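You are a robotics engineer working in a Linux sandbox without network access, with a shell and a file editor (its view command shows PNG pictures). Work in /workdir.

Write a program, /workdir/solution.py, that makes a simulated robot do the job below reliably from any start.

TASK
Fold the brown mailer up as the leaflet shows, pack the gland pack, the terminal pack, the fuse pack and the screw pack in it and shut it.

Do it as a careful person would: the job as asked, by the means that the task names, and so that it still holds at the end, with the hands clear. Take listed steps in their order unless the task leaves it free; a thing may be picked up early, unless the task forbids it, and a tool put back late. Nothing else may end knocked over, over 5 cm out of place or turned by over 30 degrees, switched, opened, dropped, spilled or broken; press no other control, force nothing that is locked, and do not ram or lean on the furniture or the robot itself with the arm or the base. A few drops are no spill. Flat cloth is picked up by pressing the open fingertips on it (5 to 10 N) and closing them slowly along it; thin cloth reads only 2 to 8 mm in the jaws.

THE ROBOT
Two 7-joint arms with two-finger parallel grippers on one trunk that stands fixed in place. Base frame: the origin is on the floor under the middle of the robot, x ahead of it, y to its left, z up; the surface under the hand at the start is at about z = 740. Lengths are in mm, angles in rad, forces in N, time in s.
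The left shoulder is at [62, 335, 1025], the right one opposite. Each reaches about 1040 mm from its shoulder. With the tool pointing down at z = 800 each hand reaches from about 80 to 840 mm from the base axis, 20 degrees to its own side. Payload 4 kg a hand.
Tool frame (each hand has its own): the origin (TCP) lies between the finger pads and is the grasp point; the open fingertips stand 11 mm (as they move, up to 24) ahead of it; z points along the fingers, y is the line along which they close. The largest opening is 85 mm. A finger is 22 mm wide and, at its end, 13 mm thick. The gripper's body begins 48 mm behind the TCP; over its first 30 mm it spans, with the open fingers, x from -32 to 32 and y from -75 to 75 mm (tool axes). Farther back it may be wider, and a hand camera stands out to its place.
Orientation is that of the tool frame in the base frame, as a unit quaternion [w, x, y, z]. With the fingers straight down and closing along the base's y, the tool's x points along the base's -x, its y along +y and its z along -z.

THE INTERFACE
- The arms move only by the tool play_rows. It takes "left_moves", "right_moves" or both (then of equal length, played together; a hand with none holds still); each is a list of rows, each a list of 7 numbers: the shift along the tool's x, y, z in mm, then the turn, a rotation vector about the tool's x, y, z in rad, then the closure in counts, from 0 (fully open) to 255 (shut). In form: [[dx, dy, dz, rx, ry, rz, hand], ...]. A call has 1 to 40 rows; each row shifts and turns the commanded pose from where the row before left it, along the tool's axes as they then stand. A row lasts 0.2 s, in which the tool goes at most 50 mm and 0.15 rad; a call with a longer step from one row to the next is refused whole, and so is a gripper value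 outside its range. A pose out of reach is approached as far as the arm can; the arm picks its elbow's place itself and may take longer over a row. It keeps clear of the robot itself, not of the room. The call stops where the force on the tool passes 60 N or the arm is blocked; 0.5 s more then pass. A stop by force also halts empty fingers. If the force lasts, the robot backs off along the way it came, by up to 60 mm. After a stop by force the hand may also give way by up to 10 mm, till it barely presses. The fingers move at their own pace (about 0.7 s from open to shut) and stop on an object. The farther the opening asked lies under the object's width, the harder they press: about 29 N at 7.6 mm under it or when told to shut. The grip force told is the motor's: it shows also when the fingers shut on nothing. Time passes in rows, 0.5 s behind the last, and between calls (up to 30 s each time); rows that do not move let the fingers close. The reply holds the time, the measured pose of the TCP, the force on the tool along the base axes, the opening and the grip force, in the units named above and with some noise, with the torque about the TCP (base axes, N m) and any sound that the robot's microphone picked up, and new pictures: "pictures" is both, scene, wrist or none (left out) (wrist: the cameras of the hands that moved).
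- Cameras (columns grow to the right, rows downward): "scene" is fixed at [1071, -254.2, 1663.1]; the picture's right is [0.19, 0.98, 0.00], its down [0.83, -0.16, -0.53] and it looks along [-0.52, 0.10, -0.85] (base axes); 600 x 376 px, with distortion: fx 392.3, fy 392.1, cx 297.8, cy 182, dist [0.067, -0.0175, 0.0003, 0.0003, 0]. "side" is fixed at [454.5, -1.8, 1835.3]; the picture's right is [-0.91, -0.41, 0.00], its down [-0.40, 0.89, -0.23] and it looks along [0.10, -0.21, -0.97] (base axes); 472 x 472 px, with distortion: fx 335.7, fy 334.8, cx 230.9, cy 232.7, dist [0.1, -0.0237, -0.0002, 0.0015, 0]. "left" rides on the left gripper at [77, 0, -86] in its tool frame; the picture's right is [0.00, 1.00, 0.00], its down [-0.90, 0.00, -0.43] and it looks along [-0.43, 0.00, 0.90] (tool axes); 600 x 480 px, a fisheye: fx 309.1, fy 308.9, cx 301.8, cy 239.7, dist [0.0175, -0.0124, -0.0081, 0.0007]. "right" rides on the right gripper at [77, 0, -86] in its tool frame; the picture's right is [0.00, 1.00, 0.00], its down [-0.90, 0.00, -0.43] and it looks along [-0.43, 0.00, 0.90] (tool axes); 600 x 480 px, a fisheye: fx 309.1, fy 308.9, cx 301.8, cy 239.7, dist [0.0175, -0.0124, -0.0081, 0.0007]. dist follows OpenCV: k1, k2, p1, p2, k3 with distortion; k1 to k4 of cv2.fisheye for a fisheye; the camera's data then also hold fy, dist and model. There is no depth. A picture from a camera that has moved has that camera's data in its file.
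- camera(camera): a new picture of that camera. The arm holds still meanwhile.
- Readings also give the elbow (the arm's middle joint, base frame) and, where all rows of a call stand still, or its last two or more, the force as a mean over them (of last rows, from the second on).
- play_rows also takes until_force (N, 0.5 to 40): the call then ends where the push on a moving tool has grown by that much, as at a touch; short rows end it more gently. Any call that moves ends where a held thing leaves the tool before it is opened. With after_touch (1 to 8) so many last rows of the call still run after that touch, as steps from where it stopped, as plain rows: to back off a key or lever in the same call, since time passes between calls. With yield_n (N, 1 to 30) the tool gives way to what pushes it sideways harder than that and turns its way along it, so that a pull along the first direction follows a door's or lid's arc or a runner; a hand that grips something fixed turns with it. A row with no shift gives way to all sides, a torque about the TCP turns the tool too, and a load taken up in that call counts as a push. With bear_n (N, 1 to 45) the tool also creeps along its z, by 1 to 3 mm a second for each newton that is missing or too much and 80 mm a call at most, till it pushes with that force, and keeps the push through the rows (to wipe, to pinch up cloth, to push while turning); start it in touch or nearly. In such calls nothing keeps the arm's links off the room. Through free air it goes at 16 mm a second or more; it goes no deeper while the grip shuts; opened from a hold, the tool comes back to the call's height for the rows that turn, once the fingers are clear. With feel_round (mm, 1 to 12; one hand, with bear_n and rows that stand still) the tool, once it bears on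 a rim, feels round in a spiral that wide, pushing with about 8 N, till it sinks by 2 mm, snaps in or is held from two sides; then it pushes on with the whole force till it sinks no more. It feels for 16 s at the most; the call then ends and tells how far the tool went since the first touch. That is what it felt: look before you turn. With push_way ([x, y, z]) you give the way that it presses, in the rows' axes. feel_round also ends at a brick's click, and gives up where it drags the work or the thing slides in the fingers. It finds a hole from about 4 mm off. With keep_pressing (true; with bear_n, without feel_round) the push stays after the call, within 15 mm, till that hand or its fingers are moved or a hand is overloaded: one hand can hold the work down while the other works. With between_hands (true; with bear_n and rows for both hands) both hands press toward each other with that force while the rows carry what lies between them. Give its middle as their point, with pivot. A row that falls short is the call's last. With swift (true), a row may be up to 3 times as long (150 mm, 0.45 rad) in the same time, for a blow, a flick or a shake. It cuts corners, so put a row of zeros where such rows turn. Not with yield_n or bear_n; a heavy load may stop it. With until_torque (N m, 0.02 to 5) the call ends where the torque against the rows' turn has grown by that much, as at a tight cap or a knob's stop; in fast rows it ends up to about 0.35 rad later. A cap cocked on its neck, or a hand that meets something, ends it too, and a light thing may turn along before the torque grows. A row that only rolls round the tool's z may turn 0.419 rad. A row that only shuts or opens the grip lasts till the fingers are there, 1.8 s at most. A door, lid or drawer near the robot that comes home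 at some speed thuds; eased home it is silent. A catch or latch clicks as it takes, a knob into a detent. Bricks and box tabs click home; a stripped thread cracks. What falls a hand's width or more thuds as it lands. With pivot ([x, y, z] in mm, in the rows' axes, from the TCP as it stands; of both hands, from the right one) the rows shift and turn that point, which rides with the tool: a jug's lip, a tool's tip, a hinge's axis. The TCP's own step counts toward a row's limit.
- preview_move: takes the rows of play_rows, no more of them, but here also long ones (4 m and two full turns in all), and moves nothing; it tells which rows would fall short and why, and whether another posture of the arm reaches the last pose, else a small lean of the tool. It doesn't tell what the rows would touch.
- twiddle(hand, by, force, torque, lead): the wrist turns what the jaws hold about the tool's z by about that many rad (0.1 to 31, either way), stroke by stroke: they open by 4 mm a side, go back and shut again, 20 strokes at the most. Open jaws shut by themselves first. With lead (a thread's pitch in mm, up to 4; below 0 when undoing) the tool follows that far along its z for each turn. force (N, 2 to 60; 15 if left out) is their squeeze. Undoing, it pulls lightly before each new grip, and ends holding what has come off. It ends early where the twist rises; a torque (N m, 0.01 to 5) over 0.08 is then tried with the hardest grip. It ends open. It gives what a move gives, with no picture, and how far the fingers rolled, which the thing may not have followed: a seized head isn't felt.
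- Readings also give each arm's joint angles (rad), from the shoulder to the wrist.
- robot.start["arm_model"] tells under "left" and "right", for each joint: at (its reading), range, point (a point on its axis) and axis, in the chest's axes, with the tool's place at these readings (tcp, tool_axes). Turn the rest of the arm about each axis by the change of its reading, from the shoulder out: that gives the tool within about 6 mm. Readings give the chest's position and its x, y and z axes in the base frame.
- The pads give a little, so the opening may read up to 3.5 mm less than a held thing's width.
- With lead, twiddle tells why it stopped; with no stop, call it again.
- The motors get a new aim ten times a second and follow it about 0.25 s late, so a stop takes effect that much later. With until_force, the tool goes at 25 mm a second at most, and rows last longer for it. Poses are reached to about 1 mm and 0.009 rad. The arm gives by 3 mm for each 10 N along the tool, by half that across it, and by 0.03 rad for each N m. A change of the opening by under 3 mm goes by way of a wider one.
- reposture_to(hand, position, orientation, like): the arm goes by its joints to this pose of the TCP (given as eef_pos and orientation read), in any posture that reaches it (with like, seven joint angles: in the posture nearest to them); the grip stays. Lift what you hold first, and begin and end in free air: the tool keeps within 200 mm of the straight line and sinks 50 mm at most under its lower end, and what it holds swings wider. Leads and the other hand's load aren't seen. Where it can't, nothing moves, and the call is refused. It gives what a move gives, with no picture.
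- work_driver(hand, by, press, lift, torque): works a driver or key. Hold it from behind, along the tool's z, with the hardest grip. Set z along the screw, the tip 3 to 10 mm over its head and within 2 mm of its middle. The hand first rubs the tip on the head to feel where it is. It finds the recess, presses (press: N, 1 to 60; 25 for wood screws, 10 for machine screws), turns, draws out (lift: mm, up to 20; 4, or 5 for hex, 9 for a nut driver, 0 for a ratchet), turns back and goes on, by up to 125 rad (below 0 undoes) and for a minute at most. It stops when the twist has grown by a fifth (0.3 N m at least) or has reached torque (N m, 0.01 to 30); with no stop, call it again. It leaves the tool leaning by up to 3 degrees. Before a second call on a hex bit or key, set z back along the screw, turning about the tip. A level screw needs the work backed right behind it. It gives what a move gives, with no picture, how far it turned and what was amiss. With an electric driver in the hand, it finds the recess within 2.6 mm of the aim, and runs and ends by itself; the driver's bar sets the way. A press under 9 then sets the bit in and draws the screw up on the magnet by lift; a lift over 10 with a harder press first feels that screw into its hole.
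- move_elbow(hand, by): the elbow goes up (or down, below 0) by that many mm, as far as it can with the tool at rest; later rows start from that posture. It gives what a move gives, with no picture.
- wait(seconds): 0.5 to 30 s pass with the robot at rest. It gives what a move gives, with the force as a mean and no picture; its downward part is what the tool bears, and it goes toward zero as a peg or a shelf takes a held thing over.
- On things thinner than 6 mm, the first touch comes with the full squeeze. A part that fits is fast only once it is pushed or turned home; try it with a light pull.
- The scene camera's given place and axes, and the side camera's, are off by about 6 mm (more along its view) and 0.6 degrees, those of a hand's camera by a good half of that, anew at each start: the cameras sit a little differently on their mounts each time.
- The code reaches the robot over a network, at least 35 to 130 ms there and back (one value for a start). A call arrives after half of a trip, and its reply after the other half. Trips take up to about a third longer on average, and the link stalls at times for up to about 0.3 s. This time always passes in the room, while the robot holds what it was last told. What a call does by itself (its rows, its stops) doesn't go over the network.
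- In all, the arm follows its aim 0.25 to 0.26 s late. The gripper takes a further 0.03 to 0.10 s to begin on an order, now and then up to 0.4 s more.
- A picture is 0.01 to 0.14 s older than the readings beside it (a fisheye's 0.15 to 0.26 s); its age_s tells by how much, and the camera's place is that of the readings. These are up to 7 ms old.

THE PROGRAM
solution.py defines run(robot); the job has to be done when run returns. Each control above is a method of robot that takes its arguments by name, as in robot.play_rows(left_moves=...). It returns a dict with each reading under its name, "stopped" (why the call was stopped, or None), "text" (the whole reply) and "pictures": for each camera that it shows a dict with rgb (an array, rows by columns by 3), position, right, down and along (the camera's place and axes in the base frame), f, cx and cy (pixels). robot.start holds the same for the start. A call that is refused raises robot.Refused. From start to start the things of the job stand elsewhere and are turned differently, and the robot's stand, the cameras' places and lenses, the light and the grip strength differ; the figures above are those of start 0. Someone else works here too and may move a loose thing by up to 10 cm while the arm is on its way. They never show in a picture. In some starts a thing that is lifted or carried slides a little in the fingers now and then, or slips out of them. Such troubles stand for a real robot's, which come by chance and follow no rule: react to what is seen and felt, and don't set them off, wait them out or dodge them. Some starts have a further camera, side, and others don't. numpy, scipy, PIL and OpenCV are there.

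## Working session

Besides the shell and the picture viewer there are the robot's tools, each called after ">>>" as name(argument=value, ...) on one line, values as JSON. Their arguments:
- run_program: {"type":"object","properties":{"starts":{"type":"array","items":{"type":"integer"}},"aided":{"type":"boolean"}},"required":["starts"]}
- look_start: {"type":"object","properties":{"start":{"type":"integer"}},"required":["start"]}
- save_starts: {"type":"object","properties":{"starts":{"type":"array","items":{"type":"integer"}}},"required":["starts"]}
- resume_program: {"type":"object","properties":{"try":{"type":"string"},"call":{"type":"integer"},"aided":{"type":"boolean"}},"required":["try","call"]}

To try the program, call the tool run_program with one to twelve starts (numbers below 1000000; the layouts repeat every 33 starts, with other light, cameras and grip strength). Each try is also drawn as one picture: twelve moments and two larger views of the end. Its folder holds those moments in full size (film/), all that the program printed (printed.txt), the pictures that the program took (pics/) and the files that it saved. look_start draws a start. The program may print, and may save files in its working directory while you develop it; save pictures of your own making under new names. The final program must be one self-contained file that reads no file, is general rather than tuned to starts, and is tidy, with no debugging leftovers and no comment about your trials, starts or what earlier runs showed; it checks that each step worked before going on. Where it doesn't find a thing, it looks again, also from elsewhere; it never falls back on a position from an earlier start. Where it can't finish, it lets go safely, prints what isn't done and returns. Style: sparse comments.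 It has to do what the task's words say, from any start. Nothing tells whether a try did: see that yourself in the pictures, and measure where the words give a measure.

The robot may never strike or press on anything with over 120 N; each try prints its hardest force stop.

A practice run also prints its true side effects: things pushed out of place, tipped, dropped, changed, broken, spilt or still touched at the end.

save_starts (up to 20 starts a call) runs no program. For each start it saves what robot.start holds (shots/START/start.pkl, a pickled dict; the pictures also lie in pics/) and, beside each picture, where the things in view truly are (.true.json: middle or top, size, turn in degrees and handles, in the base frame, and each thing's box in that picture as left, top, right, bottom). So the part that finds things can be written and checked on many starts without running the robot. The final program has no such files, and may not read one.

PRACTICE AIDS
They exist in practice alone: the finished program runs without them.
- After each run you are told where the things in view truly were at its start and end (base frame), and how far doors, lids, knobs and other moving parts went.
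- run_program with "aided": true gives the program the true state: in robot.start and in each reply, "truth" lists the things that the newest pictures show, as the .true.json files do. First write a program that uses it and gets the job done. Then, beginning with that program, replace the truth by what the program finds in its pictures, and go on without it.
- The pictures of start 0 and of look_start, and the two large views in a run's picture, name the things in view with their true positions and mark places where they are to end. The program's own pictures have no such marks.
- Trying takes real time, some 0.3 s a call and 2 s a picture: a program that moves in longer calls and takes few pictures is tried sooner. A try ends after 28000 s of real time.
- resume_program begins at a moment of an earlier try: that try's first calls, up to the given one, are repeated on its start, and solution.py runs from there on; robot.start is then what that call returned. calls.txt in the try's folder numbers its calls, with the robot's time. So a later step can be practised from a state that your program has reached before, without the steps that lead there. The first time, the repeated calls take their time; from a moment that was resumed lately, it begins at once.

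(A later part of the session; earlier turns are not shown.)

>>> run_program(starts=[1000,1001,1002,1003,1004,1005,1006,1007,1008,1009,1010,1011], aided=false)

```text
start 1000: the program ran to its end; ended at 779 s after 443 calls; force stops 0; side effects: none; picture: runs/098_start1000/film.png
truly, at the start (base frame, mm): brown mailer middle [531.0, 24.0, 741.0], turned -125.0 degrees; gland pack middle [375.0, 332.0, 751.0], turned -137.0 degrees; brown mailer inside top [535.0, 21.0, 743.0], turned -125.0 degrees; terminal pack middle [415.0, -233.0, 750.0], turned 164.0 degrees; fuse pack middle [391.0, 203.0, 749.0], turned 92.0 degrees; screw pack middle [544.0, -428.0, 749.0], turned 12.0 degrees; brown mailer left front ear middle [527.0, 183.0, 741.0], turned to -0.0 degrees (shut 90.0, open 0.0); brown mailer left outer wall middle [608.0, 135.0, 741.0], turned to 0.0 degrees (shut 90.0, open 0.0); brown mailer left wall top middle [628.0, 163.0, 741.0], turned to 0.0 degrees (shut 90.0, open 0.0); brown mailer front wall middle [453.0, 78.0, 741.0], turned to 0.0 degrees (shut 90.0, open 0.0); brown mailer left inner wall middle [647.0, 192.0, 741.0], turned to 0.0 degrees (shut 90.0, open 0.0); brown mailer right inner wall middle [416.0, -145.0, 741.0], turned to 0.0 degrees (shut 90.0, open 0.0); brown mailer right back ear middle [536.0, -136.0, 741.0], turned to 0.0 degrees (shut 90.0, open 0.0); brown mailer right wall top middle [435.0, -116.0, 741.0], turned to 0.0 degrees (shut 90.0, open 0.0); brown mailer right lid wing middle [623.0, -180.0, 741.0], turned to 0.0 degrees (shut 90.0, open 0.0); brown mailer right outer wall middle [455.0, -88.0, 741.0], turned to 0.0 degrees (shut 90.0, open 0.0)
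truly, at the end (base frame, mm): brown mailer middle [463.0, -2.0, 741.0], turned 91.0 degrees; brown mailer left wall top middle [465.0, -102.0, 804.0], turned to 90.9 degrees (shut 90.0, open 0.0); brown mailer right wall top middle [462.0, 99.0, 804.0], turned to 91.0 degrees (shut 90.0, open 0.0); brown mailer left outer wall middle [465.0, -105.0, 773.0], turned to 89.6 degrees (shut 90.0, open 0.0); brown mailer right outer wall middle [461.0, 102.0, 773.0], turned to 89.6 degrees (shut 90.0, open 0.0); brown mailer left lid wing middle [463.0, -94.0, 781.0], turned to 88.4 degrees (shut 90.0, open 0.0); brown mailer left inner wall middle [465.0, -98.0, 773.0], turned to 89.0 degrees (shut 90.0, open 0.0); brown mailer right lid wing middle [459.0, 91.0, 781.0], turned to 89.0 degrees (shut 90.0, open 0.0); brown mailer right inner wall middle [462.0, 95.0, 773.0], turned to 88.4 degrees (shut 90.0, open 0.0); brown mailer right front ear middle [496.0, 99.0, 771.0], turned to 89.6 degrees (shut 90.0, open 0.0); brown mailer lid middle [460.0, -2.0, 804.0], turned to 92.4 degrees (shut 90.0, open 0.0); brown mailer back wall middle [398.0, -3.0, 773.0], turned to 87.9 degrees (shut 90.0, open 0.0); brown mailer tuck flap middle [523.0, 0.0, 776.0], turned to 87.1 degrees (shut 90.0, open 0.0); brown mailer front wall middle [527.0, 0.0, 773.0], turned to 91.2 degrees (shut 90.0, open 0.0)
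truly, parts that move: brown mailer left front ear turns from 90 (shut) to 0 (open) degrees: -0 at the start, -56.9 to 157.6 on the way, 89.5 at the end; brown mailer left outer wall turns from 90 (shut) to 0 (open) degrees: 0 at the start, -0.1 to 90.4 on the way, 89.6 at the end; brown mailer left wall top turns from 90 (shut) to 0 (open) degrees: 0 at the start, -0.5 to 98.8 on the way, 90.9 at the end; brown mailer front wall turns from 90 (shut) to 0 (open) degrees: 0 at the start, 0 to 154.6 on the way, 91.2 at the end; brown mailer left inner wall turns from 90 (shut) to 0 (open) degrees: 0 at the start, 0 to 108.8 on the way, 89 at the end; brown mailer right inner wall turns from 90 (shut) to 0 (open) degrees: 0 at the start, 0 to 109.4 on the way, 88.4 at the end; brown mailer right back ear turns from 90 (shut) to 0 (open) degrees: 0 at the start, -33.3 to 157.1 on the way, 89.5 at the end; brown mailer right wall top turns from 90 (shut) to 0 (open) degrees: 0 at the start, -0.1 to 98.5 on the way, 91 at the end
The mailer is folded, packed and shut.

start 1001: the program ran to its end; ended at 697 s after 392 calls; force stops 0; side effects: none; picture: runs/098_start1001/film.png
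truly, at the start (base frame, mm): brown mailer middle [353.0, -39.0, 741.0], turned -86.0 degrees; gland pack middle [514.0, 294.0, 751.0], turned -42.0 degrees; brown mailer inside top [357.0, -39.0, 743.0], turned -86.0 degrees; terminal pack middle [503.0, -305.0, 750.0], turned -57.0 degrees; fuse pack middle [317.0, 282.0, 749.0], turned 132.0 degrees; screw pack middle [300.0, -326.0, 749.0], turned 117.0 degrees; brown mailer right lid wing middle [551.0, -142.0, 741.0], turned to 0.0 degrees (shut 90.0, open 0.0); brown mailer right back ear middle [455.0, -162.0, 741.0], turned to 0.0 degrees (shut 90.0, open 0.0); brown mailer left lid wing middle [535.0, 88.0, 741.0], turned to 0.0 degrees (shut 90.0, open 0.0); brown mailer left back ear middle [438.0, 95.0, 741.0], turned to 0.0 degrees (shut 90.0, open 0.0); brown mailer right inner wall middle [366.0, -243.0, 741.0], turned to 0.0 degrees (shut 90.0, open 0.0); brown mailer right wall top middle [364.0, -209.0, 741.0], turned to 0.0 degrees (shut 90.0, open 0.0); brown mailer right outer wall middle [361.0, -174.0, 741.0], turned to 0.0 degrees (shut 90.0, open 0.0); brown mailer left inner wall middle [339.0, 164.0, 741.0], turned to 0.0 degrees (shut 90.0, open 0.0); brown mailer left wall top middle [342.0, 130.0, 741.0], turned to 0.0 degrees (shut 90.0, open 0.0); leaflet middle [836.0, -177.0, 873.0], turned -101.0 degrees
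truly, at the end (base frame, mm): brown mailer right wall top middle [469.0, 101.0, 804.0], turned to 92.3 degrees (shut 90.0, open 0.0); brown mailer left wall top middle [465.0, -99.0, 804.0], turned to 92.7 degrees (shut 90.0, open 0.0); brown mailer right outer wall middle [469.0, 104.0, 773.0], turned to 89.6 degrees (shut 90.0, open 0.0); brown mailer left outer wall middle [465.0, -103.0, 773.0], turned to 89.6 degrees (shut 90.0, open 0.0); brown mailer right lid wing middle [465.0, 93.0, 781.0], turned to 89.0 degrees (shut 90.0, open 0.0); brown mailer left lid wing middle [462.0, -91.0, 781.0], turned to 89.0 degrees (shut 90.0, open 0.0); brown mailer right inner wall middle [469.0, 97.0, 773.0], turned to 87.1 degrees (shut 90.0, open 0.0); brown mailer left inner wall middle [465.0, -95.0, 773.0], turned to 86.7 degrees (shut 90.0, open 0.0); brown mailer lid middle [463.0, 1.0, 804.0], turned to 93.0 degrees (shut 90.0, open 0.0); brown mailer back wall middle [402.0, 2.0, 773.0], turned to 87.3 degrees (shut 90.0, open 0.0); brown mailer tuck flap middle [526.0, 0.0, 776.0], turned to 86.4 degrees (shut 90.0, open 0.0); brown mailer front wall middle [530.0, 0.0, 773.0], turned to 91.2 degrees (shut 90.0, open 0.0); leaflet middle [836.0, -177.0, 873.0], turned -101.0 degrees
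truly, parts that move: brown mailer right lid wing turns from 90 (shut) to 0 (open) degrees: 0 at the start, -0.4 to 95 on the way, 89 at the end; brown mailer right back ear turns from 90 (shut) to 0 (open) degrees: 0 at the start, -45.8 to 155.4 on the way, 89.5 at the end; brown mailer left lid wing turns from 90 (shut) to 0 (open) degrees: 0 at the start, 0 to 94.9 on the way, 89 at the end; brown mailer left back ear turns from 90 (shut) to 0 (open) degrees: 0 at the start, -45.8 to 155.3 on the way, 89.6 at the end; brown mailer right inner wall turns from 90 (shut) to 0 (open) degrees: 0 at the start, 0 to 109.5 on the way, 87.1 at the end; brown mailer right wall top turns from 90 (shut) to 0 (open) degrees: 0 at the start, 0 to 98.6 on the way, 92.3 at the end; brown mailer right outer wall turns from 90 (shut) to 0 (open) degrees: 0 at the start, 0 to 90.4 on the way, 89.6 at the end; brown mailer left inner wall turns from 90 (shut) to 0 (open) degrees: 0 at the start, 0 to 110 on the way, 86.7 at the end
The mailer is folded, packed and shut.

start 1002: the program ran to its end; ended at 726 s after 408 calls; force stops 0; side effects: none; picture: runs/098_start1002/film.png
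truly, at the start (base frame, mm): brown mailer middle [388.0, 57.0, 741.0], turned -110.0 degrees; gland pack middle [621.0, 342.0, 751.0], turned -73.0 degrees; brown mailer inside top [392.0, 56.0, 743.0], turned -110.0 degrees; terminal pack middle [609.0, -407.0, 750.0], turned -72.0 degrees; fuse pack middle [446.0, 399.0, 749.0], turned 80.0 degrees; screw pack middle [591.0, -272.0, 749.0], turned 170.0 degrees; brown mailer left inner wall middle [459.0, 249.0, 741.0], turned to 0.0 degrees (shut 90.0, open 0.0); brown mailer left wall top middle [447.0, 216.0, 741.0], turned to 0.0 degrees (shut 90.0, open 0.0); brown mailer left outer wall middle [435.0, 184.0, 741.0], turned to 0.0 degrees (shut 90.0, open 0.0); brown mailer left back ear middle [521.0, 145.0, 741.0], turned to 0.0 degrees (shut 90.0, open 0.0); brown mailer left front ear middle [344.0, 210.0, 741.0], turned to -0.0 degrees (shut 90.0, open 0.0); brown mailer right back ear middle [432.0, -96.0, 741.0], turned to 0.0 degrees (shut 90.0, open 0.0); brown mailer left lid wing middle [607.0, 99.0, 741.0], turned to 0.0 degrees (shut 90.0, open 0.0); brown mailer right lid wing middle [527.0, -117.0, 741.0], turned to 0.0 degrees (shut 90.0, open 0.0); brown mailer right inner wall middle [317.0, -134.0, 741.0], turned to 0.0 degrees (shut 90.0, open 0.0); brown mailer right wall top middle [329.0, -102.0, 741.0], turned to 0.0 degrees (shut 90.0, open 0.0)
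truly, at the end (base frame, mm): brown mailer middle [468.0, 0.0, 741.0], turned 90.0 degrees; brown mailer left wall top middle [467.0, -100.0, 804.0], turned to 91.2 degrees (shut 90.0, open 0.0); brown mailer right wall top middle [468.0, 101.0, 804.0], turned to 92.3 degrees (shut 90.0, open 0.0); brown mailer left outer wall middle [467.0, -103.0, 773.0], turned to 89.6 degrees (shut 90.0, open 0.0); brown mailer right outer wall middle [468.0, 104.0, 773.0], turned to 89.6 degrees (shut 90.0, open 0.0); brown mailer left lid wing middle [463.0, -93.0, 781.0], turned to 87.9 degrees (shut 90.0, open 0.0); brown mailer right lid wing middle [464.0, 93.0, 781.0], turned to 88.9 degrees (shut 90.0, open 0.0); brown mailer left inner wall middle [467.0, -97.0, 773.0], turned to 89.1 degrees (shut 90.0, open 0.0); brown mailer right inner wall middle [468.0, 97.0, 773.0], turned to 87.1 degrees (shut 90.0, open 0.0); brown mailer right front ear middle [503.0, 100.0, 771.0], turned to 89.6 degrees (shut 90.0, open 0.0); brown mailer lid middle [463.0, 0.0, 804.0], turned to 93.1 degrees (shut 90.0, open 0.0); brown mailer back wall middle [402.0, 1.0, 773.0], turned to 86.9 degrees (shut 90.0, open 0.0); brown mailer tuck flap middle [527.0, 0.0, 776.0], turned to 86.2 degrees (shut 90.0, open 0.0); brown mailer front wall middle [531.0, 0.0, 773.0], turned to 91.2 degrees (shut 90.0, open 0.0)
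truly, parts that move: brown mailer left inner wall turns from 90 (shut) to 0 (open) degrees: 0 at the start, 0 to 108.5 on the way, 89.1 at the end; brown mailer left wall top turns from 90 (shut) to 0 (open) degrees: 0 at the start, -0.5 to 98.8 on the way, 91.2 at the end; brown mailer left outer wall turns from 90 (shut) to 0 (open) degrees: 0 at the start, -0.1 to 90.5 on the way, 89.6 at the end; brown mailer left back ear turns from 90 (shut) to 0 (open) degrees: 0 at the start, -48.2 to 156.5 on the way, 89.5 at the end; brown mailer left front ear turns from 90 (shut) to 0 (open) degrees: -0 at the start, -29.6 to 163.8 on the way, 89.5 at the end; brown mailer right back ear turns from 90 (shut) to 0 (open) degrees: 0 at the start, -48.2 to 157.2 on the way, 89.5 at the end; brown mailer left lid wing turns from 90 (shut) to 0 (open) degrees: 0 at the start, -0.9 to 94.1 on the way, 87.9 at the end; brown mailer right lid wing turns from 90 (shut) to 0 (open) degrees: 0 at the start, -0.2 to 95.2 on the way, 88.9 at the end
The mailer is folded, packed and shut.

start 1003: the program ran to its end; ended at 715 s after 407 calls; force stops 0; side effects: none; picture: runs/098_start1003/film.png
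truly, at the start (base frame, mm): brown mailer middle [675.0, 100.0, 741.0], turned 97.0 degrees; gland pack middle [732.0, 377.0, 751.0], turned -51.0 degrees; brown mailer inside top [671.0, 100.0, 743.0], turned 97.0 degrees; terminal pack middle [564.0, -339.0, 750.0], turned 5.0 degrees; fuse pack middle [528.0, 341.0, 749.0], turned -80.0 degrees; screw pack middle [600.0, -181.0, 749.0], turned -57.0 degrees; brown mailer left lid wing middle [501.0, -38.0, 741.0], turned to 0.0 degrees (shut 90.0, open 0.0); brown mailer right lid wing middle [471.0, 191.0, 741.0], turned to 0.0 degrees (shut 90.0, open 0.0); brown mailer left back ear middle [598.0, -39.0, 741.0], turned to 0.0 degrees (shut 90.0, open 0.0); brown mailer right back ear middle [566.0, 216.0, 741.0], turned to 0.0 degrees (shut 90.0, open 0.0); brown mailer left inner wall middle [701.0, -102.0, 741.0], turned to 0.0 degrees (shut 90.0, open 0.0); brown mailer left wall top middle [697.0, -68.0, 741.0], turned to 0.0 degrees (shut 90.0, open 0.0); brown mailer left outer wall middle [692.0, -34.0, 741.0], turned to 0.0 degrees (shut 90.0, open 0.0); brown mailer right wall top middle [654.0, 269.0, 741.0], turned to 0.0 degrees (shut 90.0, open 0.0); brown mailer right inner wall middle [650.0, 303.0, 741.0], turned to 0.0 degrees (shut 90.0, open 0.0); brown mailer lid middle [487.0, 76.0, 741.0], turned to -0.0 degrees (shut 90.0, open 0.0)
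truly, at the end (base frame, mm): brown mailer middle [467.0, 2.0, 741.0], turned 91.0 degrees; brown mailer right wall top middle [466.0, 102.0, 804.0], turned to 92.1 degrees (shut 90.0, open 0.0); brown mailer left wall top middle [468.0, -98.0, 804.0], turned to 91.8 degrees (shut 90.0, open 0.0); brown mailer right outer wall middle [466.0, 105.0, 773.0], turned to 89.6 degrees (shut 90.0, open 0.0); brown mailer left outer wall middle [468.0, -102.0, 773.0], turned to 89.6 degrees (shut 90.0, open 0.0); brown mailer right lid wing middle [464.0, 94.0, 781.0], turned to 89.0 degrees (shut 90.0, open 0.0); brown mailer right inner wall middle [467.0, 98.0, 773.0], turned to 87.2 degrees (shut 90.0, open 0.0); brown mailer right front ear middle [501.0, 102.0, 771.0], turned to 89.6 degrees (shut 90.0, open 0.0); brown mailer left lid wing middle [466.0, -91.0, 781.0], turned to 88.7 degrees (shut 90.0, open 0.0); brown mailer left inner wall middle [468.0, -95.0, 773.0], turned to 87.8 degrees (shut 90.0, open 0.0); brown mailer lid middle [463.0, 2.0, 805.0], turned to 92.1 degrees (shut 90.0, open 0.0); brown mailer back wall middle [402.0, 1.0, 773.0], turned to 87.8 degrees (shut 90.0, open 0.0); brown mailer tuck flap middle [527.0, 2.0, 777.0], turned to 87.4 degrees (shut 90.0, open 0.0); brown mailer front wall middle [531.0, 2.0, 773.0], turned to 91.2 degrees (shut 90.0, open 0.0)
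truly, parts that move: brown mailer left lid wing turns from 90 (shut) to 0 (open) degrees: 0 at the start, -0.2 to 95.3 on the way, 88.7 at the end; brown mailer right lid wing turns from 90 (shut) to 0 (open) degrees: 0 at the start, -0.5 to 94.5 on the way, 89 at the end; brown mailer left back ear turns from 90 (shut) to 0 (open) degrees: 0 at the start, -29.6 to 155.7 on the way, 89.6 at the end; brown mailer right back ear turns from 90 (shut) to 0 (open) degrees: 0 at the start, -29.6 to 154.6 on the way, 89.5 at the end; brown mailer left inner wall turns from 90 (shut) to 0 (open) degrees: 0 at the start, 0 to 108.6 on the way, 87.8 at the end; brown mailer left wall top turns from 90 (shut) to 0 (open) degrees: 0 at the start, -0.4 to 98.2 on the way, 91.8 at the end; brown mailer left outer wall turns from 90 (shut) to 0 (open) degrees: 0 at the start, -0.1 to 90.5 on the way, 89.6 at the end; brown mailer right wall top turns from 90 (shut) to 0 (open) degrees: 0 at the start, 0 to 98.3 on the way, 92.1 at the end
The mailer is folded, packed and shut.

start 1004: the program ran to its end; ended at 735 s after 435 calls; force stops 0; side effects: none; picture: runs/098_start1004/film.png
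truly, at the start (base frame, mm): brown mailer middle [437.0, -39.0, 741.0], turned -96.0 degrees; gland pack middle [496.0, 247.0, 751.0], turned 35.0 degrees; brown mailer inside top [441.0, -39.0, 743.0], turned -96.0 degrees; terminal pack middle [546.0, -385.0, 750.0], turned 39.0 degrees; fuse pack middle [529.0, 384.0, 749.0], turned -34.0 degrees; screw pack middle [570.0, -291.0, 749.0], turned -126.0 degrees; brown mailer right back ear middle [517.0, -177.0, 741.0], turned to 0.0 degrees (shut 90.0, open 0.0); brown mailer right wall top middle [418.0, -207.0, 741.0], turned to 0.0 degrees (shut 90.0, open 0.0); brown mailer right inner wall middle [415.0, -242.0, 741.0], turned to 0.0 degrees (shut 90.0, open 0.0); brown mailer right outer wall middle [422.0, -173.0, 741.0], turned to 0.0 degrees (shut 90.0, open 0.0); brown mailer right lid wing middle [614.0, -174.0, 741.0], turned to 0.0 degrees (shut 90.0, open 0.0); brown mailer left inner wall middle [459.0, 164.0, 741.0], turned to 0.0 degrees (shut 90.0, open 0.0); brown mailer left wall top middle [455.0, 130.0, 741.0], turned to 0.0 degrees (shut 90.0, open 0.0); brown mailer left outer wall middle [452.0, 96.0, 741.0], turned to 0.0 degrees (shut 90.0, open 0.0); brown mailer left front ear middle [357.0, 99.0, 741.0], turned to -0.0 degrees (shut 90.0, open 0.0); brown mailer back wall middle [532.0, -49.0, 741.0], turned to -0.0 degrees (shut 90.0, open 0.0)
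truly, at the end (base frame, mm): brown mailer middle [468.0, 1.0, 741.0], turned 89.0 degrees; brown mailer right wall top middle [470.0, 101.0, 804.0], turned to 92.5 degrees (shut 90.0, open 0.0); brown mailer left wall top middle [467.0, -100.0, 804.0], turned to 92.7 degrees (shut 90.0, open 0.0); brown mailer right outer wall middle [470.0, 104.0, 773.0], turned to 89.6 degrees (shut 90.0, open 0.0); brown mailer left outer wall middle [467.0, -103.0, 773.0], turned to 89.6 degrees (shut 90.0, open 0.0); brown mailer right lid wing middle [465.0, 93.0, 781.0], turned to 89.0 degrees (shut 90.0, open 0.0); brown mailer right inner wall middle [469.0, 97.0, 773.0], turned to 86.9 degrees (shut 90.0, open 0.0); brown mailer left lid wing middle [463.0, -92.0, 781.0], turned to 88.6 degrees (shut 90.0, open 0.0); brown mailer left inner wall middle [467.0, -96.0, 773.0], turned to 87.0 degrees (shut 90.0, open 0.0); brown mailer right front ear middle [504.0, 100.0, 771.0], turned to 89.6 degrees (shut 90.0, open 0.0); brown mailer lid middle [463.0, 1.0, 805.0], turned to 93.3 degrees (shut 90.0, open 0.0); brown mailer back wall middle [402.0, 1.0, 773.0], turned to 86.5 degrees (shut 90.0, open 0.0); brown mailer tuck flap middle [527.0, 0.0, 777.0], turned to 86.1 degrees (shut 90.0, open 0.0); brown mailer front wall middle [532.0, 0.0, 773.0], turned to 91.2 degrees (shut 90.0, open 0.0)
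truly, parts that move: brown mailer right back ear turns from 90 (shut) to 0 (open) degrees: 0 at the start, -36.4 to 155.6 on the way, 89.5 at the end; brown mailer right wall top turns from 90 (shut) to 0 (open) degrees: 0 at the start, -0.1 to 98.5 on the way, 92.5 at the end; brown mailer right inner wall turns from 90 (shut) to 0 (open) degrees: 0 at the start, 0 to 109.6 on the way, 86.9 at the end; brown mailer right outer wall turns from 90 (shut) to 0 (open) degrees: 0 at the start, 0 to 90.4 on the way, 89.6 at the end; brown mailer right lid wing turns from 90 (shut) to 0 (open) degrees: 0 at the start, 0 to 94.8 on the way, 89 at the end; brown mailer left inner wall turns from 90 (shut) to 0 (open) degrees: 0 at the start, 0 to 110.1 on the way, 87 at the end; brown mailer left wall top turns from 90 (shut) to 0 (open) degrees: 0 at the start, -0.4 to 98.7 on the way, 92.7 at the end; brown mailer left outer wall turns from 90 (shut) to 0 (open) degrees: 0 at the start, -0.1 to 90.4 on the way, 89.6 at the end
The mailer is folded, packed and shut.

start 1005: the program ran to its end; ended at 681 s after 387 calls; force stops 0; side effects: none; picture: runs/098_start1005/film.png
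truly, at the start (base frame, mm): brown mailer middle [584.0, -179.0, 741.0], turned 39.0 degrees; gland pack middle [524.0, 319.0, 751.0], turned -113.0 degrees; brown mailer inside top [581.0, -176.0, 743.0], turned 39.0 degrees; terminal pack middle [451.0, -450.0, 750.0], turned 124.0 degrees; fuse pack middle [686.0, 202.0, 749.0], turned 5.0 degrees; screw pack middle [563.0, -421.0, 749.0], turned -121.0 degrees; brown mailer left front ear middle [543.0, -333.0, 741.0], turned to -0.0 degrees (shut 90.0, open 0.0); brown mailer left inner wall middle [425.0, -308.0, 741.0], turned to 0.0 degrees (shut 90.0, open 0.0); brown mailer left wall top middle [452.0, -286.0, 741.0], turned to 0.0 degrees (shut 90.0, open 0.0); brown mailer left outer wall middle [479.0, -264.0, 741.0], turned to 0.0 degrees (shut 90.0, open 0.0); brown mailer right lid wing middle [553.0, 42.0, 741.0], turned to 0.0 degrees (shut 90.0, open 0.0); brown mailer front wall middle [644.0, -253.0, 741.0], turned to 0.0 degrees (shut 90.0, open 0.0); brown mailer right back ear middle [624.0, -25.0, 741.0], turned to 0.0 degrees (shut 90.0, open 0.0); brown mailer lid middle [464.0, -32.0, 741.0], turned to 0.0 degrees (shut 90.0, open 0.0); brown mailer left back ear middle [424.0, -187.0, 741.0], turned to 0.0 degrees (shut 90.0, open 0.0); brown mailer tuck flap middle [408.0, 38.0, 741.0], turned to -0.0 degrees (shut 90.0, open 0.0)
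truly, at the end (base frame, mm): brown mailer right wall top middle [468.0, 100.0, 804.0], turned to 92.3 degrees (shut 90.0, open 0.0); brown mailer left wall top middle [466.0, -100.0, 804.0], turned to 92.6 degrees (shut 90.0, open 0.0); brown mailer right outer wall middle [468.0, 104.0, 773.0], turned to 89.6 degrees (shut 90.0, open 0.0); brown mailer left outer wall middle [466.0, -103.0, 773.0], turned to 89.6 degrees (shut 90.0, open 0.0); brown mailer right lid wing middle [464.0, 93.0, 781.0], turned to 89.0 degrees (shut 90.0, open 0.0); brown mailer right inner wall middle [468.0, 96.0, 773.0], turned to 87.0 degrees (shut 90.0, open 0.0); brown mailer left lid wing middle [462.0, -92.0, 781.0], turned to 88.8 degrees (shut 90.0, open 0.0); brown mailer left inner wall middle [466.0, -96.0, 773.0], turned to 86.9 degrees (shut 90.0, open 0.0); brown mailer right front ear middle [503.0, 100.0, 771.0], turned to 89.6 degrees (shut 90.0, open 0.0); brown mailer lid middle [462.0, 0.0, 804.0], turned to 93.9 degrees (shut 90.0, open 0.0); brown mailer back wall middle [401.0, 1.0, 773.0], turned to 86.4 degrees (shut 90.0, open 0.0); brown mailer tuck flap middle [526.0, 0.0, 776.0], turned to 85.4 degrees (shut 90.0, open 0.0); brown mailer front wall middle [531.0, 0.0, 773.0], turned to 91.2 degrees (shut 90.0, open 0.0)
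truly, parts that move: brown mailer left front ear turns from 90 (shut) to 0 (open) degrees: -0 at the start, -28.5 to 158.5 on the way, 90.3 at the end; brown mailer left inner wall turns from 90 (shut) to 0 (open) degrees: 0 at the start, 0 to 106.4 on the way, 86.9 at the end; brown mailer left wall top turns from 90 (shut) to 0 (open) degrees: 0 at the start, -0.4 to 98.6 on the way, 92.6 at the end; brown mailer left outer wall turns from 90 (shut) to 0 (open) degrees: 0 at the start, -0.1 to 90.5 on the way, 89.6 at the end; brown mailer right lid wing turns from 90 (shut) to 0 (open) degrees: 0 at the start, -0.9 to 94.1 on the way, 89 at the end; brown mailer front wall turns from 90 (shut) to 0 (open) degrees: 0 at the start, 0 to 147.2 on the way, 91.2 at the end; brown mailer right back ear turns from 90 (shut) to 0 (open) degrees: 0 at the start, -45.3 to 156.5 on the way, 89.5 at the end; brown mailer lid turns from 90 (shut) to 0 (open) degrees: 0 at the start, -0.1 to 93.9 on the way, 93.9 at the end
The mailer is folded, packed and shut.

start 1006: the program ran to its end; ended at 647 s after 370 calls; force stops 0; side effects: none; picture: runs/098_start1006/film.png
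truly, at the start (base frame, mm): brown mailer middle [599.0, -20.0, 741.0], turned 4.0 degrees; gland pack middle [636.0, 352.0, 751.0], turned 162.0 degrees; brown mailer inside top [598.0, -16.0, 743.0], turned 4.0 degrees; terminal pack middle [600.0, -247.0, 750.0], turned -162.0 degrees; fuse pack middle [436.0, 231.0, 749.0], turned 123.0 degrees; screw pack middle [569.0, -397.0, 749.0], turned -37.0 degrees; brown mailer left lid wing middle [470.0, 162.0, 741.0], turned to 0.0 degrees (shut 90.0, open 0.0); brown mailer lid middle [585.0, 169.0, 741.0], turned to 0.0 degrees (shut 90.0, open 0.0); brown mailer tuck flap middle [579.0, 259.0, 741.0], turned to -0.0 degrees (shut 90.0, open 0.0); brown mailer left back ear middle [464.0, 64.0, 741.0], turned to 0.0 degrees (shut 90.0, open 0.0); brown mailer back wall middle [592.0, 75.0, 741.0], turned to -0.0 degrees (shut 90.0, open 0.0); brown mailer left front ear middle [477.0, -124.0, 741.0], turned to -0.0 degrees (shut 90.0, open 0.0); brown mailer front wall middle [606.0, -115.0, 741.0], turned to 0.0 degrees (shut 90.0, open 0.0); brown mailer right lid wing middle [700.0, 178.0, 741.0], turned to 0.0 degrees (shut 90.0, open 0.0); brown mailer left outer wall middle [464.0, -30.0, 741.0], turned to -0.0 degrees (shut 90.0, open 0.0); brown mailer left wall top middle [429.0, -33.0, 741.0], turned to -0.0 degrees (shut 90.0, open 0.0)
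truly, at the end (base frame, mm): brown mailer middle [472.0, 2.0, 741.0], turned 89.0 degrees; brown mailer right wall top middle [474.0, 102.0, 804.0], turned to 91.0 degrees (shut 90.0, open 0.0); brown mailer left wall top middle [470.0, -98.0, 804.0], turned to 90.7 degrees (shut 90.0, open 0.0); brown mailer right outer wall middle [474.0, 105.0, 773.0], turned to 89.6 degrees (shut 90.0, open 0.0); brown mailer left outer wall middle [470.0, -102.0, 773.0], turned to 89.6 degrees (shut 90.0, open 0.0); brown mailer right lid wing middle [471.0, 94.0, 781.0], turned to 89.0 degrees (shut 90.0, open 0.0); brown mailer right inner wall middle [474.0, 98.0, 773.0], turned to 88.4 degrees (shut 90.0, open 0.0); brown mailer left lid wing middle [467.0, -91.0, 781.0], turned to 88.6 degrees (shut 90.0, open 0.0); brown mailer left inner wall middle [470.0, -95.0, 773.0], turned to 89.1 degrees (shut 90.0, open 0.0); brown mailer right front ear middle [509.0, 101.0, 771.0], turned to 89.6 degrees (shut 90.0, open 0.0); brown mailer lid middle [468.0, 2.0, 804.0], turned to 92.6 degrees (shut 90.0, open 0.0); brown mailer back wall middle [406.0, 3.0, 773.0], turned to 87.4 degrees (shut 90.0, open 0.0); brown mailer tuck flap middle [531.0, 1.0, 776.0], turned to 86.8 degrees (shut 90.0, open 0.0); brown mailer front wall middle [535.0, 1.0, 773.0], turned to 91.2 degrees (shut 90.0, open 0.0)
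truly, parts that move: brown mailer left lid wing turns from 90 (shut) to 0 (open) degrees: 0 at the start, 0 to 93.9 on the way, 88.6 at the end; brown mailer lid turns from 90 (shut) to 0 (open) degrees: 0 at the start, -1.3 to 92.6 on the way, 92.6 at the end; brown mailer tuck flap turns from 90 (shut) to 0 (open) degrees: -0 at the start, -0 to 130 on the way, 86.8 at the end; brown mailer left back ear turns from 90 (shut) to 0 (open) degrees: 0 at the start, -31.4 to 156.9 on the way, 90 at the end; brown mailer back wall turns from 90 (shut) to 0 (open) degrees: -0 at the start, -0.2 to 148.9 on the way, 87.4 at the end; brown mailer left front ear turns from 90 (shut) to 0 (open) degrees: -0 at the start, -27.9 to 157.7 on the way, 90 at the end; brown mailer front wall turns from 90 (shut) to 0 (open) degrees: 0 at the start, 0 to 147 on the way, 91.2 at the end; brown mailer right lid wing turns from 90 (shut) to 0 (open) degrees: 0 at the start, -0.2 to 95.4 on the way, 89 at the end
The mailer is folded, packed and shut.

start 1007: the program ran to its end; ended at 966 s after 524 calls; force stops 0; side effects: none; picture: runs/098_start1007/film.png
truly, at the start (base frame, mm): brown mailer middle [562.0, -3.0, 742.0], turned -53.0 degrees; gland pack middle [401.0, 307.0, 751.0], turned 3.0 degrees; brown mailer inside top [565.0, 0.0, 744.0], turned -53.0 degrees; terminal pack middle [396.0, -143.0, 750.0], turned 79.0 degrees; fuse pack middle [494.0, 343.0, 749.0], turned -98.0 degrees; screw pack middle [502.0, -322.0, 749.0], turned 42.0 degrees; brown mailer right front ear middle [563.0, -162.0, 742.0], turned to 0.6 degrees (shut 90.0, open 0.0); brown mailer left inner wall middle [440.0, 161.0, 743.0], turned to 0.1 degrees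 (shut 90.0, open 0.0); brown mailer left back ear middle [561.0, 157.0, 743.0], turned to -0.2 degrees (shut 90.0, open 0.0); brown mailer left wall top middle [461.0, 134.0, 743.0], turned to -0.1 degrees (shut 90.0, open 0.0); brown mailer left outer wall middle [481.0, 106.0, 743.0], turned to -0.5 degrees (shut 90.0, open 0.0); brown mailer front wall middle [485.0, -60.0, 742.0], turned to 0.1 degrees (shut 90.0, open 0.0); brown mailer left lid wing middle [646.0, 204.0, 745.0], turned to 0.0 degrees (shut 90.0, open 0.0); brown mailer right outer wall middle [642.0, -111.0, 742.0], turned to 0.6 degrees (shut 90.0, open 0.0); brown mailer right wall top middle [663.0, -139.0, 742.0], turned to 0.1 degrees (shut 90.0, open 0.0); brown mailer right inner wall middle [684.0, -167.0, 742.0], turned to 0.1 degrees (shut 90.0, open 0.0)
truly, at the end (base frame, mm): brown mailer right wall top middle [477.0, 101.0, 804.0], turned to 91.4 degrees (shut 90.0, open 0.0); brown mailer left wall top middle [469.0, -99.0, 804.0], turned to 91.4 degrees (shut 90.0, open 0.0); brown mailer right outer wall middle [477.0, 105.0, 773.0], turned to 89.6 degrees (shut 90.0, open 0.0); brown mailer left outer wall middle [469.0, -102.0, 773.0], turned to 89.6 degrees (shut 90.0, open 0.0); brown mailer right lid wing middle [472.0, 94.0, 781.0], turned to 89.0 degrees (shut 90.0, open 0.0); brown mailer right inner wall middle [477.0, 97.0, 773.0], turned to 87.9 degrees (shut 90.0, open 0.0); brown mailer left lid wing middle [465.0, -91.0, 781.0], turned to 88.9 degrees (shut 90.0, open 0.0); brown mailer left inner wall middle [469.0, -95.0, 773.0], turned to 88.0 degrees (shut 90.0, open 0.0); brown mailer right front ear middle [512.0, 100.0, 771.0], turned to 89.6 degrees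 (shut 90.0, open 0.0); brown mailer lid middle [467.0, 1.0, 804.0], turned to 93.9 degrees (shut 90.0, open 0.0); brown mailer back wall middle [407.0, 4.0, 773.0], turned to 86.0 degrees (shut 90.0, open 0.0); brown mailer tuck flap middle [531.0, -1.0, 777.0], turned to 85.3 degrees (shut 90.0, open 0.0); brown mailer front wall middle [536.0, -1.0, 773.0], turned to 90.8 degrees (shut 90.0, open 0.0)
truly, parts that move: brown mailer right front ear turns from 90 (shut) to 0 (open) degrees: 0.6 at the start, -27.9 to 157.2 on the way, 89.6 at the end; brown mailer left inner wall turns from 90 (shut) to 0 (open) degrees: 0.1 at the start, 0.1 to 109.4 on the way, 88 at the end; brown mailer left back ear turns from 90 (shut) to 0 (open) degrees: -0.2 at the start, -39.5 to 159.5 on the way, 89.6 at the end; brown mailer left wall top turns from 90 (shut) to 0 (open) degrees: -0.1 at the start, -0.5 to 98.3 on the way, 91.4 at the end; brown mailer left outer wall turns from 90 (shut) to 0 (open) degrees: -0.5 at the start, -1 to 90.5 on the way, 89.6 at the end; brown mailer front wall turns from 90 (shut) to 0 (open) degrees: 0.1 at the start, 0 to 147 on the way, 90.8 at the end; brown mailer left lid wing turns from 90 (shut) to 0 (open) degrees: 0 at the start, -0.2 to 93.7 on the way, 88.9 at the end; brown mailer right outer wall turns from 90 (shut) to 0 (open) degrees: 0.6 at the start, -0.1 to 90.4 on the way, 89.6 at the end
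The mailer is folded, packed and shut.

start 1008: the program ran to its end; ended at 612 s after 347 calls; force stops 0; side effects: none; picture: runs/098_start1008/film.png
truly, at the start (base frame, mm): brown mailer middle [500.0, -7.0, 742.0], turned 18.0 degrees; gland pack middle [507.0, 345.0, 751.0], turned -37.0 degrees; brown mailer inside top [498.0, -3.0, 743.0], turned 18.0 degrees; terminal pack middle [372.0, -362.0, 750.0], turned -13.0 degrees; fuse pack middle [477.0, 480.0, 749.0], turned 174.0 degrees; screw pack middle [580.0, -378.0, 749.0], turned 27.0 degrees; brown mailer right lid wing middle [549.0, 210.0, 742.0], turned to 0.0 degrees (shut 90.0, open 0.0); brown mailer lid middle [440.0, 173.0, 742.0], turned to 0.0 degrees (shut 90.0, open 0.0); brown mailer right back ear middle [592.0, 123.0, 742.0], turned to -0.0 degrees (shut 90.0, open 0.0); brown mailer back wall middle [470.0, 84.0, 742.0], turned to -0.0 degrees (shut 90.0, open 0.0); brown mailer tuck flap middle [411.0, 258.0, 742.0], turned to 0.0 degrees (shut 90.0, open 0.0); brown mailer front wall middle [530.0, -98.0, 742.0], turned to 0.2 degrees (shut 90.0, open 0.0); brown mailer left front ear middle [407.0, -137.0, 742.0], turned to 0.0 degrees (shut 90.0, open 0.0); brown mailer right outer wall middle [628.0, 35.0, 742.0], turned to 0.4 degrees (shut 90.0, open 0.0); brown mailer left lid wing middle [330.0, 137.0, 742.0], turned to 0.0 degrees (shut 90.0, open 0.0); brown mailer right wall top middle [661.0, 46.0, 742.0], turned to 0.8 degrees (shut 90.0, open 0.0)
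truly, at the end (base frame, mm): brown mailer middle [464.0, 1.0, 741.0], turned 90.0 degrees; brown mailer right wall top middle [464.0, 101.0, 804.0], turned to 91.3 degrees (shut 90.0, open 0.0); brown mailer left wall top middle [464.0, -99.0, 804.0], turned to 93.0 degrees (shut 90.0, open 0.0); brown mailer right outer wall middle [464.0, 105.0, 773.0], turned to 89.6 degrees (shut 90.0, open 0.0); brown mailer left outer wall middle [464.0, -103.0, 773.0], turned to 89.6 degrees (shut 90.0, open 0.0); brown mailer right lid wing middle [460.0, 93.0, 781.0], turned to 89.0 degrees (shut 90.0, open 0.0); brown mailer right inner wall middle [464.0, 97.0, 773.0], turned to 88.1 degrees (shut 90.0, open 0.0); brown mailer left lid wing middle [460.0, -92.0, 781.0], turned to 88.6 degrees (shut 90.0, open 0.0); brown mailer right front ear middle [498.0, 101.0, 771.0], turned to 89.6 degrees (shut 90.0, open 0.0); brown mailer left inner wall middle [464.0, -96.0, 773.0], turned to 86.7 degrees (shut 90.0, open 0.0); brown mailer lid middle [459.0, 1.0, 804.0], turned to 93.6 degrees (shut 90.0, open 0.0); brown mailer back wall middle [398.0, 1.0, 773.0], turned to 86.7 degrees (shut 90.0, open 0.0); brown mailer tuck flap middle [523.0, 1.0, 776.0], turned to 85.8 degrees (shut 90.0, open 0.0); brown mailer front wall middle [527.0, 1.0, 773.0], turned to 91.2 degrees (shut 90.0, open 0.0); leaflet middle [799.0, 185.0, 873.0], turned -74.0 degrees
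truly, parts that move: brown mailer right lid wing turns from 90 (shut) to 0 (open) degrees: 0 at the start, 0 to 94.2 on the way, 89 at the end; brown mailer lid turns from 90 (shut) to 0 (open) degrees: 0 at the start, 0 to 93.6 on the way, 93.6 at the end; brown mailer right back ear turns from 90 (shut) to 0 (open) degrees: -0 at the start, -40.6 to 154.9 on the way, 89.5 at the end; brown mailer back wall turns from 90 (shut) to 0 (open) degrees: -0 at the start, -0 to 150.9 on the way, 86.7 at the end; brown mailer tuck flap turns from 90 (shut) to 0 (open) degrees: 0 at the start, 0 to 130.8 on the way, 85.8 at the end; brown mailer front wall turns from 90 (shut) to 0 (open) degrees: 0.2 at the start, 0 to 149.1 on the way, 91.2 at the end; brown mailer left front ear turns from 90 (shut) to 0 (open) degrees: 0 at the start, -36.4 to 160.5 on the way, 90 at the end; brown mailer right outer wall turns from 90 (shut) to 0 (open) degrees: 0.4 at the start, -0 to 90.5 on the way, 89.6 at the end
The mailer is folded, packed and shut.

start 1009: the program ran to its end; ended at 690 s after 394 calls; force stops 0; side effects: none; picture: runs/098_start1009/film.png
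truly, at the start (base frame, mm): brown mailer middle [617.0, 48.0, 741.0], turned -171.0 degrees; gland pack middle [437.0, 203.0, 751.0], turned -121.0 degrees; brown mailer inside top [618.0, 44.0, 743.0], turned -171.0 degrees; terminal pack middle [394.0, -380.0, 750.0], turned -118.0 degrees; fuse pack middle [479.0, 381.0, 749.0], turned 57.0 degrees; screw pack middle [378.0, -232.0, 749.0], turned 174.0 degrees; brown mailer right lid wing middle [532.0, -158.0, 741.0], turned to 0.0 degrees (shut 90.0, open 0.0); brown mailer right back ear middle [504.0, -64.0, 741.0], turned to 0.0 degrees (shut 90.0, open 0.0); brown mailer lid middle [646.0, -139.0, 741.0], turned to 0.0 degrees (shut 90.0, open 0.0); brown mailer tuck flap middle [660.0, -228.0, 741.0], turned to -0.0 degrees (shut 90.0, open 0.0); brown mailer back wall middle [632.0, -46.0, 741.0], turned to -0.0 degrees (shut 90.0, open 0.0); brown mailer right outer wall middle [484.0, 28.0, 741.0], turned to 0.0 degrees (shut 90.0, open 0.0); brown mailer right wall top middle [449.0, 22.0, 741.0], turned to 0.0 degrees (shut 90.0, open 0.0); brown mailer right front ear middle [476.0, 122.0, 741.0], turned to -0.0 degrees (shut 90.0, open 0.0); brown mailer right inner wall middle [415.0, 17.0, 741.0], turned to 0.0 degrees (shut 90.0, open 0.0); brown mailer left lid wing middle [760.0, -123.0, 741.0], turned to 0.0 degrees (shut 90.0, open 0.0)
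truly, at the end (base frame, mm): brown mailer middle [468.0, 1.0, 741.0], turned 91.0 degrees; brown mailer right wall top middle [465.0, 101.0, 804.0], turned to 91.8 degrees (shut 90.0, open 0.0); brown mailer left wall top middle [470.0, -99.0, 805.0], turned to 88.8 degrees (shut 90.0, open 0.0); brown mailer right outer wall middle [465.0, 104.0, 773.0], turned to 89.6 degrees (shut 90.0, open 0.0); brown mailer left outer wall middle [470.0, -103.0, 773.0], turned to 89.6 degrees (shut 90.0, open 0.0); brown mailer right lid wing middle [462.0, 93.0, 781.0], turned to 89.0 degrees (shut 90.0, open 0.0); brown mailer left lid wing middle [466.0, -92.0, 781.0], turned to 87.9 degrees (shut 90.0, open 0.0); brown mailer right inner wall middle [466.0, 97.0, 773.0], turned to 87.5 degrees (shut 90.0, open 0.0); brown mailer left inner wall middle [470.0, -96.0, 774.0], turned to 91.6 degrees (shut 90.0, open 0.0); brown mailer right front ear middle [500.0, 102.0, 771.0], turned to 89.6 degrees (shut 90.0, open 0.0); brown mailer lid middle [463.0, 1.0, 804.0], turned to 93.3 degrees (shut 90.0, open 0.0); brown mailer back wall middle [402.0, -1.0, 773.0], turned to 86.8 degrees (shut 90.0, open 0.0); brown mailer tuck flap middle [527.0, 2.0, 776.0], turned to 86.1 degrees (shut 90.0, open 0.0); brown mailer front wall middle [531.0, 2.0, 773.0], turned to 91.2 degrees (shut 90.0, open 0.0)
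truly, parts that move: brown mailer right lid wing turns from 90 (shut) to 0 (open) degrees: 0 at the start, 0 to 94.2 on the way, 89 at the end; brown mailer right back ear turns from 90 (shut) to 0 (open) degrees: 0 at the start, -31 to 152.3 on the way, 89.5 at the end; brown mailer lid turns from 90 (shut) to 0 (open) degrees: 0 at the start, -0.1 to 93.3 on the way, 93.3 at the end; brown mailer tuck flap turns from 90 (shut) to 0 (open) degrees: -0 at the start, -0 to 129.9 on the way, 86.1 at the end; brown mailer back wall turns from 90 (shut) to 0 (open) degrees: -0 at the start, -0 to 148.7 on the way, 86.8 at the end; brown mailer right outer wall turns from 90 (shut) to 0 (open) degrees: 0 at the start, 0 to 90.5 on the way, 89.6 at the end; brown mailer right wall top turns from 90 (shut) to 0 (open) degrees: 0 at the start, -0.1 to 98.4 on the way, 91.8 at the end; brown mailer right front ear turns from 90 (shut) to 0 (open) degrees: -0 at the start, -38.8 to 160.7 on the way, 89.6 at the end
The mailer is folded, packed and shut.

start 1010: the program ran to its end; ended at 1793 s after 2095 calls; force stops 0; side effects: none; picture: runs/098_start1010/film.png
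truly, at the start (base frame, mm): brown mailer middle [437.0, -33.0, 741.0], turned -69.0 degrees; gland pack middle [513.0, 200.0, 751.0], turned 32.0 degrees; brown mailer inside top [441.0, -31.0, 743.0], turned -69.0 degrees; terminal pack middle [401.0, -300.0, 750.0], turned 8.0 degrees; fuse pack middle [315.0, 366.0, 749.0], turned -2.0 degrees; screw pack middle [636.0, -440.0, 749.0], turned -120.0 degrees; brown mailer left lid wing middle [574.0, 143.0, 741.0], turned to 0.0 degrees (shut 90.0, open 0.0); brown mailer left back ear middle [479.0, 121.0, 741.0], turned to 0.0 degrees (shut 90.0, open 0.0); brown mailer back wall middle [527.0, 1.0, 741.0], turned to -0.0 degrees (shut 90.0, open 0.0); brown mailer lid middle [614.0, 35.0, 741.0], turned to -0.0 degrees (shut 90.0, open 0.0); brown mailer left outer wall middle [389.0, 93.0, 741.0], turned to 0.0 degrees (shut 90.0, open 0.0); brown mailer left wall top middle [377.0, 126.0, 741.0], turned to 0.0 degrees (shut 90.0, open 0.0); brown mailer left inner wall middle [365.0, 158.0, 741.0], turned to 0.0 degrees (shut 90.0, open 0.0); brown mailer tuck flap middle [699.0, 67.0, 741.0], turned to -0.0 degrees (shut 90.0, open 0.0); brown mailer right inner wall middle [510.0, -223.0, 741.0], turned to 0.0 degrees (shut 90.0, open 0.0); brown mailer right wall top middle [498.0, -191.0, 741.0], turned to 0.0 degrees (shut 90.0, open 0.0)
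truly, at the end (base frame, mm): brown mailer middle [437.0, -33.0, 741.0], turned -69.0 degrees; gland pack middle [614.0, 445.0, 751.0], turned 0.0 degrees; brown mailer inside top [441.0, -31.0, 743.0], turned -69.0 degrees; terminal pack middle [618.0, -479.0, 750.0], turned -5.0 degrees; fuse pack middle [315.0, 366.0, 749.0], turned -2.0 degrees; screw pack middle [640.0, -433.0, 749.0], turned -102.0 degrees; brown mailer left back ear middle [479.0, 121.0, 741.0], turned to 0.0 degrees (shut 90.0, open 0.0); brown mailer right inner wall middle [510.0, -223.0, 741.0], turned to 0.0 degrees (shut 90.0, open 0.0); brown mailer right wall top middle [498.0, -191.0, 741.0], turned to 0.0 degrees (shut 90.0, open 0.0); brown mailer right outer wall middle [485.0, -159.0, 741.0], turned to 0.0 degrees (shut 90.0, open 0.0); brown mailer right front ear middle [395.0, -186.0, 741.0], turned to -0.0 degrees (shut 90.0, open 0.0); brown mailer left wall top middle [377.0, 126.0, 741.0], turned to 0.0 degrees (shut 90.0, open 0.0); brown mailer left outer wall middle [389.0, 93.0, 741.0], turned to 0.0 degrees (shut 90.0, open 0.0); brown mailer left lid wing middle [574.0, 143.0, 741.0], turned to 0.0 degrees (shut 90.0, open 0.0); brown mailer left inner wall middle [365.0, 158.0, 741.0], turned to 0.0 degrees (shut 90.0, open 0.0); brown mailer right back ear middle [571.0, -119.0, 741.0], turned to 0.0 degrees (shut 90.0, open 0.0)
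truly, parts that move: brown mailer left lid wing turns from 90 (shut) to 0 (open) degrees: 0 at the start, 0 to 0 on the way, 0 at the end; brown mailer left back ear turns from 90 (shut) to 0 (open) degrees: 0 at the start, 0 to 0 on the way, 0 at the end; brown mailer back wall turns from 90 (shut) to 0 (open) degrees: -0 at the start, -0 to -0 on the way, -0 at the end; brown mailer lid turns from 90 (shut) to 0 (open) degrees: -0 at the start, -0 to -0 on the way, -0 at the end; brown mailer left outer wall turns from 90 (shut) to 0 (open) degrees: 0 at the start, 0 to 0 on the way, 0 at the end; brown mailer left wall top turns from 90 (shut) to 0 (open) degrees: 0 at the start, 0 to 0 on the way, 0 at the end; brown mailer left inner wall turns from 90 (shut) to 0 (open) degrees: 0 at the start, 0 to 0 on the way, 0 at the end; brown mailer tuck flap turns from 90 (shut) to 0 (open) degrees: -0 at the start, -0 to -0 on the way, -0 at the end
Stopped: the sheet couldn't be brought before the robot. Not done: lay the sheet before the robot, raise the front wall, raise the back wall, fold the left ears in, fold the right ears in, lock the right side wall, lock the left side wall, put the packs in, fold the wings, shut the lid, leave the leaflet where it stood.

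start 1011: the program ran to its end; ended at 702 s after 390 calls; force stops 0; side effects: none; picture: runs/098_start1011/film.png
truly, at the start (base frame, mm): brown mailer middle [487.0, 82.0, 741.0], turned -56.0 degrees; gland pack middle [461.0, 369.0, 751.0], turned 17.0 degrees; brown mailer inside top [491.0, 84.0, 743.0], turned -56.0 degrees; terminal pack middle [675.0, -175.0, 750.0], turned 4.0 degrees; fuse pack middle [561.0, 390.0, 749.0], turned -65.0 degrees; screw pack middle [429.0, -153.0, 749.0], turned -43.0 degrees; brown mailer left lid wing middle [580.0, 285.0, 741.0], turned to 0.0 degrees (shut 90.0, open 0.0); brown mailer left back ear middle [493.0, 241.0, 741.0], turned to 0.0 degrees (shut 90.0, open 0.0); brown mailer right front ear middle [482.0, -77.0, 741.0], turned to -0.0 degrees (shut 90.0, open 0.0); brown mailer right inner wall middle [602.0, -87.0, 741.0], turned to 0.0 degrees (shut 90.0, open 0.0); brown mailer right wall top middle [583.0, -58.0, 741.0], turned to 0.0 degrees (shut 90.0, open 0.0); brown mailer right outer wall middle [563.0, -29.0, 741.0], turned to 0.0 degrees (shut 90.0, open 0.0); brown mailer left inner wall middle [372.0, 251.0, 741.0], turned to 0.0 degrees (shut 90.0, open 0.0); brown mailer left wall top middle [392.0, 222.0, 741.0], turned to 0.0 degrees (shut 90.0, open 0.0); brown mailer left outer wall middle [411.0, 194.0, 741.0], turned to 0.0 degrees (shut 90.0, open 0.0); brown mailer lid middle [644.0, 189.0, 741.0], turned to -0.0 degrees (shut 90.0, open 0.0)
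truly, at the end (base frame, mm): brown mailer middle [469.0, 1.0, 741.0], turned 90.0 degrees; brown mailer right wall top middle [470.0, 101.0, 804.0], turned to 91.6 degrees (shut 90.0, open 0.0); brown mailer left wall top middle [468.0, -100.0, 804.0], turned to 91.2 degrees (shut 90.0, open 0.0); brown mailer right outer wall middle [470.0, 104.0, 773.0], turned to 89.6 degrees (shut 90.0, open 0.0); brown mailer left outer wall middle [468.0, -103.0, 773.0], turned to 89.6 degrees (shut 90.0, open 0.0); brown mailer right lid wing middle [467.0, 93.0, 781.0], turned to 89.0 degrees (shut 90.0, open 0.0); brown mailer right inner wall middle [470.0, 97.0, 773.0], turned to 87.8 degrees (shut 90.0, open 0.0); brown mailer left lid wing middle [465.0, -92.0, 781.0], turned to 87.9 degrees (shut 90.0, open 0.0); brown mailer left inner wall middle [468.0, -96.0, 773.0], turned to 89.2 degrees (shut 90.0, open 0.0); brown mailer right front ear middle [504.0, 100.0, 771.0], turned to 89.6 degrees (shut 90.0, open 0.0); brown mailer lid middle [465.0, 1.0, 804.0], turned to 92.8 degrees (shut 90.0, open 0.0); brown mailer back wall middle [404.0, 1.0, 773.0], turned to 87.5 degrees (shut 90.0, open 0.0); brown mailer tuck flap middle [528.0, 0.0, 776.0], turned to 86.6 degrees (shut 90.0, open 0.0); brown mailer front wall middle [532.0, 0.0, 773.0], turned to 91.2 degrees (shut 90.0, open 0.0)
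truly, parts that move: brown mailer left lid wing turns from 90 (shut) to 0 (open) degrees: 0 at the start, 0 to 95 on the way, 87.9 at the end; brown mailer left back ear turns from 90 (shut) to 0 (open) degrees: 0 at the start, -34.1 to 155.5 on the way, 90 at the end; brown mailer right front ear turns from 90 (shut) to 0 (open) degrees: -0 at the start, -27.9 to 161.7 on the way, 89.6 at the end; brown mailer right inner wall turns from 90 (shut) to 0 (open) degrees: 0 at the start, 0 to 109.4 on the way, 87.8 at the end; brown mailer right wall top turns from 90 (shut) to 0 (open) degrees: 0 at the start, 0 to 98.7 on the way, 91.6 at the end; brown mailer right outer wall turns from 90 (shut) to 0 (open) degrees: 0 at the start, -0.1 to 90.4 on the way, 89.6 at the end; brown mailer left inner wall turns from 90 (shut) to 0 (open) degrees: 0 at the start, 0 to 109.9 on the way, 89.2 at the end; brown mailer left wall top turns from 90 (shut) to 0 (open) degrees: 0 at the start, -0.4 to 98.7 on the way, 91.2 at the end
The mailer is folded, packed and shut.
```

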